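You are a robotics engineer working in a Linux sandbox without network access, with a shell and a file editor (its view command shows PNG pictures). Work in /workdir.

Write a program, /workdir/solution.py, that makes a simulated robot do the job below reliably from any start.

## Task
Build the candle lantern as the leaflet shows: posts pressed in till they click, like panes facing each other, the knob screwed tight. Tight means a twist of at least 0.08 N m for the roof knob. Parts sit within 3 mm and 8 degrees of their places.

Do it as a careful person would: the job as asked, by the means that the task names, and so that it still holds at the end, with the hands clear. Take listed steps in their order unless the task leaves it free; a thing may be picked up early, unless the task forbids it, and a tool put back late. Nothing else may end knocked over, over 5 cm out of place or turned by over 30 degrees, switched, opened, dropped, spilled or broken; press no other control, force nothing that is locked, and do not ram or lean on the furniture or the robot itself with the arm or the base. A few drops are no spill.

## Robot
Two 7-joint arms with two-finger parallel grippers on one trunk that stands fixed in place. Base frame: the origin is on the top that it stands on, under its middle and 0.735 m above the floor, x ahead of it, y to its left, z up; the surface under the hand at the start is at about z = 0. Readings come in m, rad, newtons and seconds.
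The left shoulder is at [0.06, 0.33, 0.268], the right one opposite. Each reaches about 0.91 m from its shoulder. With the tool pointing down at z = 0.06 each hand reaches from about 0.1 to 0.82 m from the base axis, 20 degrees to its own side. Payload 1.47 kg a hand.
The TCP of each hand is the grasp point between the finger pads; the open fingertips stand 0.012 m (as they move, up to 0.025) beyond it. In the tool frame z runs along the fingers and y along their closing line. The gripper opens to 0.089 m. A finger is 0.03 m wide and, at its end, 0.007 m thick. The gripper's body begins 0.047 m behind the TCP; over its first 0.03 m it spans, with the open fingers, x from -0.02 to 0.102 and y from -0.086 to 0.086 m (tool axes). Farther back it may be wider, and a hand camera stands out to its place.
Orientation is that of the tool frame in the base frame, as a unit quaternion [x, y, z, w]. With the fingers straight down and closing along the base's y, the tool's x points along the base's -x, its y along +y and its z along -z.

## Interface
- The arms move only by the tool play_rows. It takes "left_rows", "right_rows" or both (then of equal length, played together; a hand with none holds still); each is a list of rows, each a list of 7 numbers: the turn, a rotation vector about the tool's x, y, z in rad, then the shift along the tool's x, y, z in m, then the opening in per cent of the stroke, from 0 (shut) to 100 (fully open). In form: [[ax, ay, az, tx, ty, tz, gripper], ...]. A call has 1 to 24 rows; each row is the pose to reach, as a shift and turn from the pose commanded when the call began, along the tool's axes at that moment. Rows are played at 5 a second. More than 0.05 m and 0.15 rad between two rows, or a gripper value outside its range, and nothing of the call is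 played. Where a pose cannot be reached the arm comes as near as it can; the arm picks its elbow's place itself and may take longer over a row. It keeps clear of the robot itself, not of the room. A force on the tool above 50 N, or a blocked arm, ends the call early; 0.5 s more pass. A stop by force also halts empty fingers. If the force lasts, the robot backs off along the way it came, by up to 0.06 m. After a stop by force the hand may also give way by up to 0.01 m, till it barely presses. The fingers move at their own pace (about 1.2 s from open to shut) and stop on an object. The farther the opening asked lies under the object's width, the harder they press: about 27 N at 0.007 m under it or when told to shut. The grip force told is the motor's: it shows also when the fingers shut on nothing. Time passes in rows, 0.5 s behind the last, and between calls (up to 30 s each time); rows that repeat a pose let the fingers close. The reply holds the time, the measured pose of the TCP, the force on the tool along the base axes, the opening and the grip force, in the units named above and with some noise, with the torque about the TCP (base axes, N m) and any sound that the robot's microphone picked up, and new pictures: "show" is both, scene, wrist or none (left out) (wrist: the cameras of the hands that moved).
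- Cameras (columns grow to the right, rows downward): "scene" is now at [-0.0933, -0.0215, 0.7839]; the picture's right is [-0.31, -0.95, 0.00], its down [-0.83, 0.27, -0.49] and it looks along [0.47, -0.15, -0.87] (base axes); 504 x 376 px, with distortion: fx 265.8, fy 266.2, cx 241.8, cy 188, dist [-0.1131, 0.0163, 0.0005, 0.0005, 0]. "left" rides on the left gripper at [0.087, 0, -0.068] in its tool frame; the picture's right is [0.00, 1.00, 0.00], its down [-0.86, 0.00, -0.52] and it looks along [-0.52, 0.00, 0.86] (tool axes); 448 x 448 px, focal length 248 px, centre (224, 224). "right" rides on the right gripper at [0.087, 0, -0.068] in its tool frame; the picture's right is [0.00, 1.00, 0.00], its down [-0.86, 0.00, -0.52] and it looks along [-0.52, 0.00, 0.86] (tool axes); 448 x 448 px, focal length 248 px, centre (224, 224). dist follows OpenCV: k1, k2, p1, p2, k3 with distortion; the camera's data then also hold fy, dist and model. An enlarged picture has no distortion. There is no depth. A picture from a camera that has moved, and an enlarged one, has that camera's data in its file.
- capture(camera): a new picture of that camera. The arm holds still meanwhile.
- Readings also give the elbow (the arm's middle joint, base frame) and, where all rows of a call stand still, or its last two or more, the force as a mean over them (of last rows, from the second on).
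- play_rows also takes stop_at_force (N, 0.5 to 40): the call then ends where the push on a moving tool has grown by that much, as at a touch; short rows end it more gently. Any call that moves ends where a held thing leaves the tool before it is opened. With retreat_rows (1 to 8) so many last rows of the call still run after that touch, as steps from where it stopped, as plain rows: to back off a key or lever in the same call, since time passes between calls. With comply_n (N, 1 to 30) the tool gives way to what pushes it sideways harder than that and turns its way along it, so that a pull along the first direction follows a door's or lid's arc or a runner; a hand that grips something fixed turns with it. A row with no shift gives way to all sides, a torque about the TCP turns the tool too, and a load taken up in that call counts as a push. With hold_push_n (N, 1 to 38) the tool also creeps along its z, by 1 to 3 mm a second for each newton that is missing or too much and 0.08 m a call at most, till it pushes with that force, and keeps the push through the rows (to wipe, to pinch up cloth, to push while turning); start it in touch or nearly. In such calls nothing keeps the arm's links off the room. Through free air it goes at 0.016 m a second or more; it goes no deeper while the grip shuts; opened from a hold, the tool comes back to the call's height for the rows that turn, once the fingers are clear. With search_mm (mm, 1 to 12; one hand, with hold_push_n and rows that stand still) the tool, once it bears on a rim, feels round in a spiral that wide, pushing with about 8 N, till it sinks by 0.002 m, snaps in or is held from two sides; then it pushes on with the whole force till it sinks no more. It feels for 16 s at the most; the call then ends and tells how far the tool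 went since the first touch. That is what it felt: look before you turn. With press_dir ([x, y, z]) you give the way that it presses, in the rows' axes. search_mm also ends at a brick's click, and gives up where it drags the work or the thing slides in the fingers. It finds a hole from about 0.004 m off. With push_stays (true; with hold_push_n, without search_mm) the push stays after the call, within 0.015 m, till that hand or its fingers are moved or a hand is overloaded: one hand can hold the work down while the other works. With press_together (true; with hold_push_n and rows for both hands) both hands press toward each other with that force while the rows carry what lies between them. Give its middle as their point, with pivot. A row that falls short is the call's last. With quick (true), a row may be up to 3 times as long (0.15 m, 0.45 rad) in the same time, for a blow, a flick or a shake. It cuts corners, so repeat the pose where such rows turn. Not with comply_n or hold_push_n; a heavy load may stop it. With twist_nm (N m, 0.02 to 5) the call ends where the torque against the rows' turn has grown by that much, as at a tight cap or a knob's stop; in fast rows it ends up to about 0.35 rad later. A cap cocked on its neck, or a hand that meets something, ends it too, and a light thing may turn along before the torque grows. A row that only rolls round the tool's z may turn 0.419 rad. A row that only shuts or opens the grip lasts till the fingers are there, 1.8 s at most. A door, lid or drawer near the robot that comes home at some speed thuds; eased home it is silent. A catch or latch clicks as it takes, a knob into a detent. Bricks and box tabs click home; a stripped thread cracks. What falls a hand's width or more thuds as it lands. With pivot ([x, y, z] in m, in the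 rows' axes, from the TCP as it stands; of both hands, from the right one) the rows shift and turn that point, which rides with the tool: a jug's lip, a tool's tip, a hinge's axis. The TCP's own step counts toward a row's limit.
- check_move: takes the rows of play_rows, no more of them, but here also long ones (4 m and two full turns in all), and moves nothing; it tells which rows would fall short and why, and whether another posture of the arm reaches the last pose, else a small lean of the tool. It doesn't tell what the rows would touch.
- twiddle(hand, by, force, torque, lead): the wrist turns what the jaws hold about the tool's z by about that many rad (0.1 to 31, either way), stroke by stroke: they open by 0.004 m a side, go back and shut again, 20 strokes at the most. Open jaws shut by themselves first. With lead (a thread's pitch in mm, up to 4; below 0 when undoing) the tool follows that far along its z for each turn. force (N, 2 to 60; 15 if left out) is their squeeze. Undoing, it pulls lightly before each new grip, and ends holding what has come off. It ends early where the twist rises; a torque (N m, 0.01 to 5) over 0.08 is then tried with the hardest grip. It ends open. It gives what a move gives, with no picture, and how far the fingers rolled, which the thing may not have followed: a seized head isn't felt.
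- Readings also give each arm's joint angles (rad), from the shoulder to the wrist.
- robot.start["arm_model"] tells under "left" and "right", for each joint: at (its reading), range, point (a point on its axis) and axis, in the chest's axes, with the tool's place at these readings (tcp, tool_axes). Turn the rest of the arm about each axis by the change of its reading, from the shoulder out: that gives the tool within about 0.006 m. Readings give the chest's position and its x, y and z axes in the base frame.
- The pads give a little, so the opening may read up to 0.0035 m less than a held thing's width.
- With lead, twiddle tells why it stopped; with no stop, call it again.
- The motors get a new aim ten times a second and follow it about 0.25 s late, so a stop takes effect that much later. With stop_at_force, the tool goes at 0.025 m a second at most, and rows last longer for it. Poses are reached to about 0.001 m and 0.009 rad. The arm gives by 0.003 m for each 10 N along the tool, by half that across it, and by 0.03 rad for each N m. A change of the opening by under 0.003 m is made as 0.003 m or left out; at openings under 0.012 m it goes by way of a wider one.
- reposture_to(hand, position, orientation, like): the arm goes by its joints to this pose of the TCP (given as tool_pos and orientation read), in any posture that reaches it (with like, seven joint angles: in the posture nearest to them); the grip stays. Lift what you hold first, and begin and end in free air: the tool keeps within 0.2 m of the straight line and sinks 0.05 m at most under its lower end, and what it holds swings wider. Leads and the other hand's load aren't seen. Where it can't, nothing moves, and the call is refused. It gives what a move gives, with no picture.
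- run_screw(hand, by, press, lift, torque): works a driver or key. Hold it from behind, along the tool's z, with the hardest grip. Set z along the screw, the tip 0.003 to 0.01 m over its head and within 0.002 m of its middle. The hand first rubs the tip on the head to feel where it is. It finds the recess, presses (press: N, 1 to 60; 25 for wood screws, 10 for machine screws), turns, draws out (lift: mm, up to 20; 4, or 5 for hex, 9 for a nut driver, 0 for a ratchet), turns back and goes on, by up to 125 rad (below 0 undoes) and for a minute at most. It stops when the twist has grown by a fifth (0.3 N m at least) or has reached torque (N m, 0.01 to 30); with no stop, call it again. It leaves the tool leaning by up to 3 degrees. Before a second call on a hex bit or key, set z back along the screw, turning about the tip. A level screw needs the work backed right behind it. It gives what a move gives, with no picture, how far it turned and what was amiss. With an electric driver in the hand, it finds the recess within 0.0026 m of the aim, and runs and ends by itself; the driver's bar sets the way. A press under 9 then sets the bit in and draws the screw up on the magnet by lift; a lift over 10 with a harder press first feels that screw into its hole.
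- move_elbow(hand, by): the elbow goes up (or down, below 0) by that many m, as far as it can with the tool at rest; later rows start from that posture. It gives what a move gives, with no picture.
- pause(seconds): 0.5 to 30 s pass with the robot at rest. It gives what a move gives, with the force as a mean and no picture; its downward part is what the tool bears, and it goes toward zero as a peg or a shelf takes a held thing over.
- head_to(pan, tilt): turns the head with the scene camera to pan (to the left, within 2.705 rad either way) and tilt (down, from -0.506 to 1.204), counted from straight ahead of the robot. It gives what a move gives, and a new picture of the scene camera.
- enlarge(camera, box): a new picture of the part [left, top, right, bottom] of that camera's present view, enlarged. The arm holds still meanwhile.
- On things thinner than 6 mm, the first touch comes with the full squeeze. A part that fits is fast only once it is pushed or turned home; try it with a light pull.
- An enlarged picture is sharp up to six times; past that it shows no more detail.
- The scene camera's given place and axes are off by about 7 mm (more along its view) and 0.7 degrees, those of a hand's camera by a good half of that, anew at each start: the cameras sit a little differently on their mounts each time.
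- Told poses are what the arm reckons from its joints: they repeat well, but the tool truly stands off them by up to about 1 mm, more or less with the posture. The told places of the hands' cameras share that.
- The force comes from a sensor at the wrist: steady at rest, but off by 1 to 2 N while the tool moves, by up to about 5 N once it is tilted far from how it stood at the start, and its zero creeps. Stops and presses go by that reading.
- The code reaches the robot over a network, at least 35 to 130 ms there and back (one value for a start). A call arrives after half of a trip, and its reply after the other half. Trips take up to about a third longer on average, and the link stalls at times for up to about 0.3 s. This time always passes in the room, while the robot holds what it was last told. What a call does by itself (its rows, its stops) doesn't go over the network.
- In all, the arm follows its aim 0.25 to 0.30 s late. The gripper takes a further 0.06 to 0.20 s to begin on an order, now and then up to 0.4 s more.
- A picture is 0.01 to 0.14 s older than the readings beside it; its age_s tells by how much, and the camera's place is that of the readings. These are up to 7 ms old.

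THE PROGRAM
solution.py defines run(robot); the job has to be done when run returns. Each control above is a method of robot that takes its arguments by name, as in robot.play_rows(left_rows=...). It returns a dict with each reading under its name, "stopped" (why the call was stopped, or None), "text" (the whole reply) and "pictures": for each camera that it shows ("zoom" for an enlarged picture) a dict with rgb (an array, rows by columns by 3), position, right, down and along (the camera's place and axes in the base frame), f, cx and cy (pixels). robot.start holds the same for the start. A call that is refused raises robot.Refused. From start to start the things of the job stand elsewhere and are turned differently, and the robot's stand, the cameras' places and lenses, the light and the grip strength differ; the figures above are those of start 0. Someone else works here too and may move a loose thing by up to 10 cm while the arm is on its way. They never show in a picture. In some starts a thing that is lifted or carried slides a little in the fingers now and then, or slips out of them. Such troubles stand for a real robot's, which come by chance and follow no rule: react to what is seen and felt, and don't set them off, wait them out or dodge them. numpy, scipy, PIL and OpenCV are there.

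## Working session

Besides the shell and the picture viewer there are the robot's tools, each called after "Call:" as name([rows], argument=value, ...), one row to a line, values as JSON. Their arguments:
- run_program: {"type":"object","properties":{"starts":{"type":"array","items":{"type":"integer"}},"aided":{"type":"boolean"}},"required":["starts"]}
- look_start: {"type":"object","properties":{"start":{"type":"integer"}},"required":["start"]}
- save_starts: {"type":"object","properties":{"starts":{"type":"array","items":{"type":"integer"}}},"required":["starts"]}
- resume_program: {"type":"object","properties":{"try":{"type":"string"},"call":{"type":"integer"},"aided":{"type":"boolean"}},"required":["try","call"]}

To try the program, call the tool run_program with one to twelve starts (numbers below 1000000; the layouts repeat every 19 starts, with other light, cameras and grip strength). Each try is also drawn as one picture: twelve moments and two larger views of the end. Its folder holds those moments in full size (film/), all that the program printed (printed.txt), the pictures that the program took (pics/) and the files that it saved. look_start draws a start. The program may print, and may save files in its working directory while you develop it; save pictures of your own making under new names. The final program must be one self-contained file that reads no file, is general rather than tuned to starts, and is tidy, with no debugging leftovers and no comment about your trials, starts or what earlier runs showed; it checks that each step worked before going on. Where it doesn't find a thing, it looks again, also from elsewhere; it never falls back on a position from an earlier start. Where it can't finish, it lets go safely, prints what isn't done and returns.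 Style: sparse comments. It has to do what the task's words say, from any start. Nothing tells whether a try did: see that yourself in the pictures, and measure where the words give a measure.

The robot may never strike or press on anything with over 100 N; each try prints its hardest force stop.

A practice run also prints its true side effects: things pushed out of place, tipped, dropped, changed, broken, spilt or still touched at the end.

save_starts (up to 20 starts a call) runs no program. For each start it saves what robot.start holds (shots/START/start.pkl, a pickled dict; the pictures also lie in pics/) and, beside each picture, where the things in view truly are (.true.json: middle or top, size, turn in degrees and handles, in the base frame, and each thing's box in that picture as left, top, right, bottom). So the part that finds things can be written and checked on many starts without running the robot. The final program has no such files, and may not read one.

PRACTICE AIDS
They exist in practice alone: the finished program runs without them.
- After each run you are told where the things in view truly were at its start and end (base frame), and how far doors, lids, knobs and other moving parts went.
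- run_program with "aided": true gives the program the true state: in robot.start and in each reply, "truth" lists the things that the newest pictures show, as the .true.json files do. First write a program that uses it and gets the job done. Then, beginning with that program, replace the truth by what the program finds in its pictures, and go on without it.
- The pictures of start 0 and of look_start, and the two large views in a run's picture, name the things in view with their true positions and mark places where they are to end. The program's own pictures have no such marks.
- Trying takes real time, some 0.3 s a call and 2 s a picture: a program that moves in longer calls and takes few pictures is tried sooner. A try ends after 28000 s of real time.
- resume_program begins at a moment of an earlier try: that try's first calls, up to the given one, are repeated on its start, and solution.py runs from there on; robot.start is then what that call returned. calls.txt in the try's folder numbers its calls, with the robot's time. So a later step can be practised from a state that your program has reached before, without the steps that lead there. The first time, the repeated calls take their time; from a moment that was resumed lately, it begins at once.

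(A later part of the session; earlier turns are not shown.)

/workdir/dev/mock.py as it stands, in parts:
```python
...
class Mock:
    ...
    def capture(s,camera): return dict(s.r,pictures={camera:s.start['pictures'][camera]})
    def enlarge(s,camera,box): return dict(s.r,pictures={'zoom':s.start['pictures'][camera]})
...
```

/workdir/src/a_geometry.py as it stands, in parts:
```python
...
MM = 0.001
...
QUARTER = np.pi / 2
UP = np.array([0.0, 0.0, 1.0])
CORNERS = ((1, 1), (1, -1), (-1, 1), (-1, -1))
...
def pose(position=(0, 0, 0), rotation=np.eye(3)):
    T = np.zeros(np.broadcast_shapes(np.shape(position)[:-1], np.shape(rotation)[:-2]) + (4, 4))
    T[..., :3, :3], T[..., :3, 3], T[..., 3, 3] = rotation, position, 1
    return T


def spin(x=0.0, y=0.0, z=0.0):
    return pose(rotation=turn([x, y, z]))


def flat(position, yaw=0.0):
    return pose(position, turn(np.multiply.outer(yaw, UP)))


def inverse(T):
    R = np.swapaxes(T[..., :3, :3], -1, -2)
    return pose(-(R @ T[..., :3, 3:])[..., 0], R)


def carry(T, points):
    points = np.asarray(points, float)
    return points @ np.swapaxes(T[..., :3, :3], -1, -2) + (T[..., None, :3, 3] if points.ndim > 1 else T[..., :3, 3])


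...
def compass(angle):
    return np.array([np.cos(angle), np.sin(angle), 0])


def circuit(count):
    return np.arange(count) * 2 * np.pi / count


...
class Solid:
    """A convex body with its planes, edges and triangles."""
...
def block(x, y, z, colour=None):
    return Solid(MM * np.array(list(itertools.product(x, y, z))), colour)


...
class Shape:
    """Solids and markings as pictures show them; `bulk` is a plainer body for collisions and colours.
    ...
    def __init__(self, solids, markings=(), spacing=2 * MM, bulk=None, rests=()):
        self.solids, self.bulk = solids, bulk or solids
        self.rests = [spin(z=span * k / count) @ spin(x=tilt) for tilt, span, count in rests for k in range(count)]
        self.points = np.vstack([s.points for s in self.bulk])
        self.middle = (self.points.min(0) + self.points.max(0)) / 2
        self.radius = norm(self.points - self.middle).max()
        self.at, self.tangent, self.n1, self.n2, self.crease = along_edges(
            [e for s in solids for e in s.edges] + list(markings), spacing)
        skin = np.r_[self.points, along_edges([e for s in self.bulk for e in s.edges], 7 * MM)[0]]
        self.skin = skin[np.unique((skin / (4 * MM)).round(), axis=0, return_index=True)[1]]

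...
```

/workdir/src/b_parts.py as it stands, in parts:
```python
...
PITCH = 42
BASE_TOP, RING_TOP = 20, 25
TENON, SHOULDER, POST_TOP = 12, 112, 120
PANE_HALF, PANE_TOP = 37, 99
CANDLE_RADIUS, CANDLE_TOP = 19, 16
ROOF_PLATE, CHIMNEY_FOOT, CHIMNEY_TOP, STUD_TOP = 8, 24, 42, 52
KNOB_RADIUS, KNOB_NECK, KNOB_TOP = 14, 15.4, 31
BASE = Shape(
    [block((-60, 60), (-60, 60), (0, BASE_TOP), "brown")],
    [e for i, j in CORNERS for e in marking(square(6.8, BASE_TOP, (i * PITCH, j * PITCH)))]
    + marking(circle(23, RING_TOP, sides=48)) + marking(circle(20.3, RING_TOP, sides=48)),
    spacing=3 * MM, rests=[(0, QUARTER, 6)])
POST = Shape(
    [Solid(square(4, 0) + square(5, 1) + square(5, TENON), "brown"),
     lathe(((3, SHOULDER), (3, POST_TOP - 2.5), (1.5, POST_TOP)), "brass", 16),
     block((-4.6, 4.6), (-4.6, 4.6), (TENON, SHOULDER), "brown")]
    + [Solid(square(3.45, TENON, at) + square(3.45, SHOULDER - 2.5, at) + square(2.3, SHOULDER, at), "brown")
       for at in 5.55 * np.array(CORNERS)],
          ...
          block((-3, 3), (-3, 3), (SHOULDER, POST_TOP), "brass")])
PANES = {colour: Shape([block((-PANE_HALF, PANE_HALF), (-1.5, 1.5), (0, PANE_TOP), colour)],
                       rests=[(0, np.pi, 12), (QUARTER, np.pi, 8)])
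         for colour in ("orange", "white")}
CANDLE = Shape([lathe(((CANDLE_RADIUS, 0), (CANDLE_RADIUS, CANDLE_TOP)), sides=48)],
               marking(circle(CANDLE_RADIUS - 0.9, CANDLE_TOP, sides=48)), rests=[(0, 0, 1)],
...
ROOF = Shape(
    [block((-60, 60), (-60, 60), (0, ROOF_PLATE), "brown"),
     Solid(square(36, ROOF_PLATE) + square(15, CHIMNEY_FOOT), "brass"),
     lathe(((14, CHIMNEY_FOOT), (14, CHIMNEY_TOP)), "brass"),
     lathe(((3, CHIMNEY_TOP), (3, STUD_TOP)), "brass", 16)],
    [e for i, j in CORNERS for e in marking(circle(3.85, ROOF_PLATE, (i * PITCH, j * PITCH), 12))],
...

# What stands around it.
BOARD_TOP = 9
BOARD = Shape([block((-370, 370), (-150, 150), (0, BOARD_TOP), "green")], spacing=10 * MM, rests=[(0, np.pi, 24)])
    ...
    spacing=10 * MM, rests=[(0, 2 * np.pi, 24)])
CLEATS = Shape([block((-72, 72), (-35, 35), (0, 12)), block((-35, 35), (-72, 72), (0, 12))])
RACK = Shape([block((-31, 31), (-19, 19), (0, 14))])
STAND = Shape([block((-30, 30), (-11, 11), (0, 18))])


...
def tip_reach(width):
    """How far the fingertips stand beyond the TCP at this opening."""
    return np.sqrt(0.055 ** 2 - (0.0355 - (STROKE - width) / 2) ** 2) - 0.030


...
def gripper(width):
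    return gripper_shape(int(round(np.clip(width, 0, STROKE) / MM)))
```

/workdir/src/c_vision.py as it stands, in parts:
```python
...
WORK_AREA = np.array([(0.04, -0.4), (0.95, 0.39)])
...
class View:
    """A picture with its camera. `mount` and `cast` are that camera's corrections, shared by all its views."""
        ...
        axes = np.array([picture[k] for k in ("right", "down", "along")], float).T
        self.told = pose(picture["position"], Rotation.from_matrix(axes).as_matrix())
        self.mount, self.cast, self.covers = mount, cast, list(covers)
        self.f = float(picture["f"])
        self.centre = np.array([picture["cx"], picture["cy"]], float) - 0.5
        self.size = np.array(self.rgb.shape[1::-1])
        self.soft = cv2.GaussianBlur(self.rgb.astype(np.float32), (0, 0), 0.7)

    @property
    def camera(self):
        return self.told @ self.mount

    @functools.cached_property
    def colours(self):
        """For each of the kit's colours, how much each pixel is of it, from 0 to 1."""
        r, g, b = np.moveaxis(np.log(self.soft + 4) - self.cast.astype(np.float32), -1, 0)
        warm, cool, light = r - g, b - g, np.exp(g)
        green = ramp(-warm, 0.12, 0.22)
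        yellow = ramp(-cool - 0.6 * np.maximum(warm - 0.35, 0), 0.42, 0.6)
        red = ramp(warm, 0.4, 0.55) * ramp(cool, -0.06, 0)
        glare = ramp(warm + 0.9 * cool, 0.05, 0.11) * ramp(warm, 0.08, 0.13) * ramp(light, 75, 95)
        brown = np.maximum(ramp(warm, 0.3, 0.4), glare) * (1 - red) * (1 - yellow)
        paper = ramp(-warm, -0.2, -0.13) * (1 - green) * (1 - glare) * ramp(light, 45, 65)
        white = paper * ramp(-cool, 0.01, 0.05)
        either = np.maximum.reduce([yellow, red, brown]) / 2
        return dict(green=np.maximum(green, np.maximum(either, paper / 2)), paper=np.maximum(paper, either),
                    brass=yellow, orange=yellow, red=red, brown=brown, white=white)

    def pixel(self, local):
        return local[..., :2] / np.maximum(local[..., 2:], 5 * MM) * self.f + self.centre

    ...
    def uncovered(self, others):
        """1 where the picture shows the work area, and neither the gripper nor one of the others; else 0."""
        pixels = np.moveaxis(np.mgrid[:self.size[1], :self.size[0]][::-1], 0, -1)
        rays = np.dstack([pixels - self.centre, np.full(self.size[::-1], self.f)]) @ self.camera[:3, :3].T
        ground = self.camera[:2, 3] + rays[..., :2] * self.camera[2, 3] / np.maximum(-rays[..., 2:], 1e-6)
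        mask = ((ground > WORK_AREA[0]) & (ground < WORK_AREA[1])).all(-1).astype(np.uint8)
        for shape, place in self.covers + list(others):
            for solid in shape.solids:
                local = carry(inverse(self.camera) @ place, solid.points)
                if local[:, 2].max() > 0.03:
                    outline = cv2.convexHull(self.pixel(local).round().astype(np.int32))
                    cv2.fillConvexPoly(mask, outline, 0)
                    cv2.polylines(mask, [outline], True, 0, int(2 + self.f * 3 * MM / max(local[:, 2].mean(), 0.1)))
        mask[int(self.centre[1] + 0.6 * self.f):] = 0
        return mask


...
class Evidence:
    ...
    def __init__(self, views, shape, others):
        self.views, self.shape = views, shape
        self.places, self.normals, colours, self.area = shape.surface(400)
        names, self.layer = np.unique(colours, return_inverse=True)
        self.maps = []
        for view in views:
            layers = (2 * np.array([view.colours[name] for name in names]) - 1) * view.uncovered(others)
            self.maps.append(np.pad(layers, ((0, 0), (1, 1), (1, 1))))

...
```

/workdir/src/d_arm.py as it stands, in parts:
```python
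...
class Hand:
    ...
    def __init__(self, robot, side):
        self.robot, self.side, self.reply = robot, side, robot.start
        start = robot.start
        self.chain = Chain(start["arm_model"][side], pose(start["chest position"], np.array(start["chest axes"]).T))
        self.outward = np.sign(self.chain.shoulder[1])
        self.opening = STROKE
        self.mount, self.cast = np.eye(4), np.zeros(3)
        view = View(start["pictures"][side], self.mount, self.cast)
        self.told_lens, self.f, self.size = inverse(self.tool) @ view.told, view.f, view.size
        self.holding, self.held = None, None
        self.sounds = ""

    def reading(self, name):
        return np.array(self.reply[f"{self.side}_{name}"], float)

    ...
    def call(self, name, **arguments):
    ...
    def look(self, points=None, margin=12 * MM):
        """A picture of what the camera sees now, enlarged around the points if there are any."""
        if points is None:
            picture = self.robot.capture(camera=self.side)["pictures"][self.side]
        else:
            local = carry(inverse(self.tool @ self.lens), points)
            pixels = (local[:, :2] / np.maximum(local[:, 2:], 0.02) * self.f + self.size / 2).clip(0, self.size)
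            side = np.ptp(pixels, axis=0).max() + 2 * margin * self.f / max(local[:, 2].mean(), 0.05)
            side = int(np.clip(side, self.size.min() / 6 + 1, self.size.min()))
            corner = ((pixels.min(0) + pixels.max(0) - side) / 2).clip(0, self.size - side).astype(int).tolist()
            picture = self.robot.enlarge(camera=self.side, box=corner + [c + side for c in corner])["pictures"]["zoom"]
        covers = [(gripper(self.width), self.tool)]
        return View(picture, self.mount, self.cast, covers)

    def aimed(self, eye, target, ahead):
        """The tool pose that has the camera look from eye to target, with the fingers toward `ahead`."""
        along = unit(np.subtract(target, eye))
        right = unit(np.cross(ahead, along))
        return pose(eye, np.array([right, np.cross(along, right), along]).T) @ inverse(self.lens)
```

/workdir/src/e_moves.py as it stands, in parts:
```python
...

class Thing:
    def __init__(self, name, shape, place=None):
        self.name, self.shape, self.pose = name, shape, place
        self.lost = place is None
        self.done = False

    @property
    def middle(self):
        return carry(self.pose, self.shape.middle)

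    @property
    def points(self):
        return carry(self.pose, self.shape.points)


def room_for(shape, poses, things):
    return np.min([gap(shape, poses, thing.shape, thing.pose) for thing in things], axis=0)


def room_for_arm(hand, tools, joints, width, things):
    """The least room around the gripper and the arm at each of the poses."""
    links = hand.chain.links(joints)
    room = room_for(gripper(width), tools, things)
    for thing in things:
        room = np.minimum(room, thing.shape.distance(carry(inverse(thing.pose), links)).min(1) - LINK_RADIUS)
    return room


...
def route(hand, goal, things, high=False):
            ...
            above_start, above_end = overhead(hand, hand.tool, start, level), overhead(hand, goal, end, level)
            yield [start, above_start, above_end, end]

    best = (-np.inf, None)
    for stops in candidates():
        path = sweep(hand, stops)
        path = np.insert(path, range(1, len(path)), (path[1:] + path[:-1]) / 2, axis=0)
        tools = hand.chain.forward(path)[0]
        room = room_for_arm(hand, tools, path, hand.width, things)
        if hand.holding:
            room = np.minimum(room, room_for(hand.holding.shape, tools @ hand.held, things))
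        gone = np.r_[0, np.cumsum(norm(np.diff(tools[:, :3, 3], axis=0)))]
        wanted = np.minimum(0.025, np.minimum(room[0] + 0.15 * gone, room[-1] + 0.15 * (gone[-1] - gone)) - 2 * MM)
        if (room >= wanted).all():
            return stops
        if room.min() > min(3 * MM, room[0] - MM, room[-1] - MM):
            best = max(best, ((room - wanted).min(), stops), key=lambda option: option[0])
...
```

```bash
cd /workdir && python3 - <<'E'
s=open('src/b_parts.py').read()
s=s.replace('"brass"','"yellow"')
s=s.replace('''PANES = {colour: Shape([block((-PANE_HALF, PANE_HALF), (-1.5, 1.5), (0, PANE_TOP), colour)],
                       rests=[(0, np.pi, 12), (QUARTER, np.pi, 8)])
         for colour in ("orange", "white")}
''','''ORANGE_PANE, WHITE_PANE = (Shape([block((-PANE_HALF, PANE_HALF), (-1.5, 1.5), (0, PANE_TOP), colour)],
                                 rests=[(0, np.pi, 12), (QUARTER, np.pi, 8)]) for colour in ("yellow", "white"))
''')
s=s.replace('''CLEATS = Shape([block((-72, 72), (-35, 35), (0, 12)), block((-35, 35), (-72, 72), (0, 12))])
RACK = Shape([block((-31, 31), (-19, 19), (0, 14))])
STAND = Shape([block((-30, 30), (-11, 11), (0, 18))])
''','''CLEATS = Shape([block((-72, 72), (-40, 40), (0, 12), "wood"), block((-40, 40), (-72, 72), (0, 12), "wood")])
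RACK = Shape([block((-31, 31), (-19, 19), (0, 14), "wood")])
STAND = Shape([block((-30, 30), (y - 4, y + 4), (0, 18), "wood") for y in (-7, 7)])
''')
s=s.replace('''
# What stands around it.''','''POST_SEATS = [pose(MM * np.array([i * PITCH, j * PITCH, BASE_TOP - TENON])) for i, j in CORNERS]
PANE_SEATS = [flat(MM * (PITCH * compass(a) + BASE_TOP * UP), a + QUARTER) for a in circuit(4)]
FRAME = Shape(BASE.solids + [Solid(carry(seat, s.points)) for seat in POST_SEATS for s in POST.solids[1:]],
              spacing=4 * MM)

# What stands around it.''')
open('src/b_parts.py','w').write(s)

s=open('src/a_geometry.py').read()
s=s.replace('''        self.points = np.vstack([s.points for s in self.bulk])
''','''        self.colours = {s.colour for s in self.bulk}
        self.points = np.vstack([s.points for s in self.bulk])
''')
open('src/a_geometry.py','w').write(s)

s=open('src/c_vision.py').read()
s=s.replace("brass=yellow, orange=yellow, red=red","yellow=yellow, red=red")
s=s.replace('''            layers = (2 * np.array([view.colours[name] for name in names]) - 1) * view.uncovered(others)
''','''            layers, bare = [], view.uncovered(others)
            for name in names:
                alike = [(other, place) for other, place in others if other.colours & {name, None}]
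                layers.append(np.maximum(2 * view.colours[name] - 1, -1.0 * bare) * view.uncovered(alike))
''')
s=s.replace('''        pixels = np.moveaxis(np.mgrid[:self.size[1], :self.size[0]][::-1], 0, -1)
        rays = np.dstack([pixels - self.centre, np.full(self.size[::-1], self.f)]) @ self.camera[:3, :3].T
        ground = self.camera[:2, 3] + rays[..., :2] * self.camera[2, 3] / np.maximum(-rays[..., 2:], 1e-6)
        mask = ((ground > WORK_AREA[0]) & (ground < WORK_AREA[1])).all(-1).astype(np.uint8)
''','''        mask = self.work_area.astype(np.uint8)
''')
s=s.replace('''    def pixel(self, local):''','''    @functools.cached_property
    def work_area(self):
        pixels = np.moveaxis(np.mgrid[:self.size[1], :self.size[0]][::-1], 0, -1)
        rays = np.dstack([pixels - self.centre, np.full(self.size[::-1], self.f)]) @ self.camera[:3, :3].T
        ground = self.camera[:2, 3] + rays[..., :2] * self.camera[2, 3] / np.maximum(-rays[..., 2:], 1e-6)
        return ((ground > WORK_AREA[0]) & (ground < WORK_AREA[1])).all(-1)

    def pixel(self, local):''')
open('src/c_vision.py','w').write(s)

s=open('src/d_arm.py').read()
s=s.replace('''            picture = self.robot.capture(camera=self.side)["pictures"][self.side]
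''','''            self.call("capture", camera=self.side)
''')
s=s.replace('''            picture = self.robot.enlarge(camera=self.side, box=corner + [c + side for c in corner])["pictures"]["zoom"]
        covers = [(gripper(self.width), self.tool)]
        return View(picture, self.mount, self.cast, covers)
''','''            self.call("enlarge", camera=self.side, box=corner + [c + side for c in corner])
        picture = self.reply["pictures"][self.side if points is None else "zoom"]
        return View(picture, self.mount, self.cast, [(gripper(self.width), self.tool)])
''')
s=s.replace('''        self.holding, self.held = None, None
''','''        self.holding, self.held = None, None
        self.parked = False
''')
s=s.replace('''        return pose(eye, np.array([right, np.cross(along, right), along]).T) @ inverse(self.lens)''','''        return pose(eye, np.stack([right, np.cross(along, right), along], -1)) @ inverse(self.lens)''')
s=s.replace('''    @property
    def width(self):''','''    @property
    def load(self):
        return np.r_[self.reading("contact_force"), self.reading("moment")]

    @property
    def width(self):''').replace('''    @property
    def force(self):
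        return self.reading("contact_force")

''','')
open('src/d_arm.py','w').write(s)

s=open('src/e_moves.py').read()
s=s.replace('''def room_for_arm(hand, tools, joints, width, things):''','''def room_for_arm(hand, tools, joints, widths, things):''')
s=s.replace('''    room = room_for(gripper(width), tools, things)
''','''    room = np.min([room_for(shape, tools, things) for shape in set(map(gripper, widths))], axis=0)
''')
s=s.replace("room_for_arm(hand, tools, path, hand.width, things)","room_for_arm(hand, tools, path, [hand.width] + [hand.opening] * (not hand.holding), things)")
a=s.index('class Thing'); b=s.index('    @property\n    def middle')
s=s[:a]+'''class Thing:
    def __init__(self, name, shape, place=None):
        self.name, self.shape, self.pose = name, shape, place
        self.lost = place is None

'''+s[b:]
open('src/e_moves.py','w').write(s)
E
cat > src/f_kinds.py <<'E'
# ---------------------------------------------------------------- how each part is taken and where it goes

class Grasps(NamedTuple):
    """Tool poses in a part's frame, with their costs and the part's width between the jaws."""
    tools: np.ndarray
    costs: np.ndarray
    width: float
    squeeze: float


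def grasps(width, heights, spins, depths, leans=(0,), squeeze=7):
    """Fingers down the part's axis, spun about it, then leaned about a point `depth` beyond the TCP."""
    tools, costs = zip(*[(pose(UP * height * MM) @ spin(z=angle) @ spin(y=np.pi + lean) @ pose(-UP * depth * MM),
                          2 * abs(lean) + 0.05 * (depth - depths[0]) + 0.01 * abs(height - heights[0]))
                         for height in heights for angle in spins for depth in depths for lean in leans])
    return Grasps(np.array(tools), np.array(costs), width * MM, squeeze * MM)


def both_ways(*angles):
    return [sign * angle for angle in angles for sign in (1, -1)]


class Kind(NamedTuple):
    seats: list         # its places, in the frame of what bears it
    turns: int          # headings in which it fits a seat
    guide: Shape        # what pictures show of the seat's surroundings
    entry: float        # height over the seat at which it begins to go in
    sunk: float         # height under which it surely is in
    upright: Grasps     # grasps to fit it with
    fallen: Grasps      # grasps to stand it up with


CANDLE_KIND = Kind([pose(UP * BASE_TOP * MM)], 24, BASE, (RING_TOP - BASE_TOP) * MM, 2.5 * MM,
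                   grasps(2 * CANDLE_RADIUS, [12], circuit(24), [19], squeeze=4),
                   grasps(2 * CANDLE_RADIUS, [10], circuit(24), [22, 25], both_ways(0.3, 0.6), squeeze=4))
POST_KIND = Kind(POST_SEATS, 4, BASE, TENON * MM, 6 * MM,
                 grasps(18, [POST_TOP - 57], circuit(4), [12]),
                 grasps(18, [90, 65], circuit(4), [18, 21, 24, 27], both_ways(0.5, 0.8, 1.05, 1.3, QUARTER)))
PANE_KIND = Kind(PANE_SEATS, 2, FRAME, (SHOULDER - TENON) * MM, 3 * MM,
                 grasps(3, [PANE_TOP - 14], circuit(2), [12], [0, *both_ways(0.15, 0.3, 0.45, 0.6)]),
                 grasps(2 * PANE_HALF, [PANE_TOP - 14], both_ways(QUARTER), [tip_reach(2 * PANE_HALF * MM) / MM - 0.5],
                        both_ways(QUARTER)))
ROOF_KIND = Kind([pose(UP * (BASE_TOP - TENON + SHOULDER) * MM)], 4, FRAME, (POST_TOP - SHOULDER) * MM, 3 * MM,
                 grasps(28, [33], circuit(24), [20]),
                 grasps(28, [35], circuit(24), [22], both_ways(0.3, 0.6)))
KNOB_KIND = Kind([pose(UP * CHIMNEY_TOP * MM)], 24, ROOF, (STUD_TOP - CHIMNEY_TOP) * MM, 8.3 * MM,
                 grasps(2 * KNOB_RADIUS, [20], circuit(24), [16]),
                 grasps(2 * KNOB_RADIUS, [20], circuit(24), [15, 19, 23], both_ways(0.3, 0.55, 0.8, 1.05)))


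class Part(Thing):
    def __init__(self, name, shape, kind, host):
        super().__init__(name, shape)
        self.kind, self.host = kind, host
        self.seat = None
        self.fastened = kind not in (POST_KIND, KNOB_KIND)


E
git mv 2>/dev/null; mv src/f_scene.py src/g_scene.py; cat src/g_scene.py | head -5
```

```text
# ---------------------------------------------------------------- the scene


class Scene:
    """What is known of the things on the table."""
```

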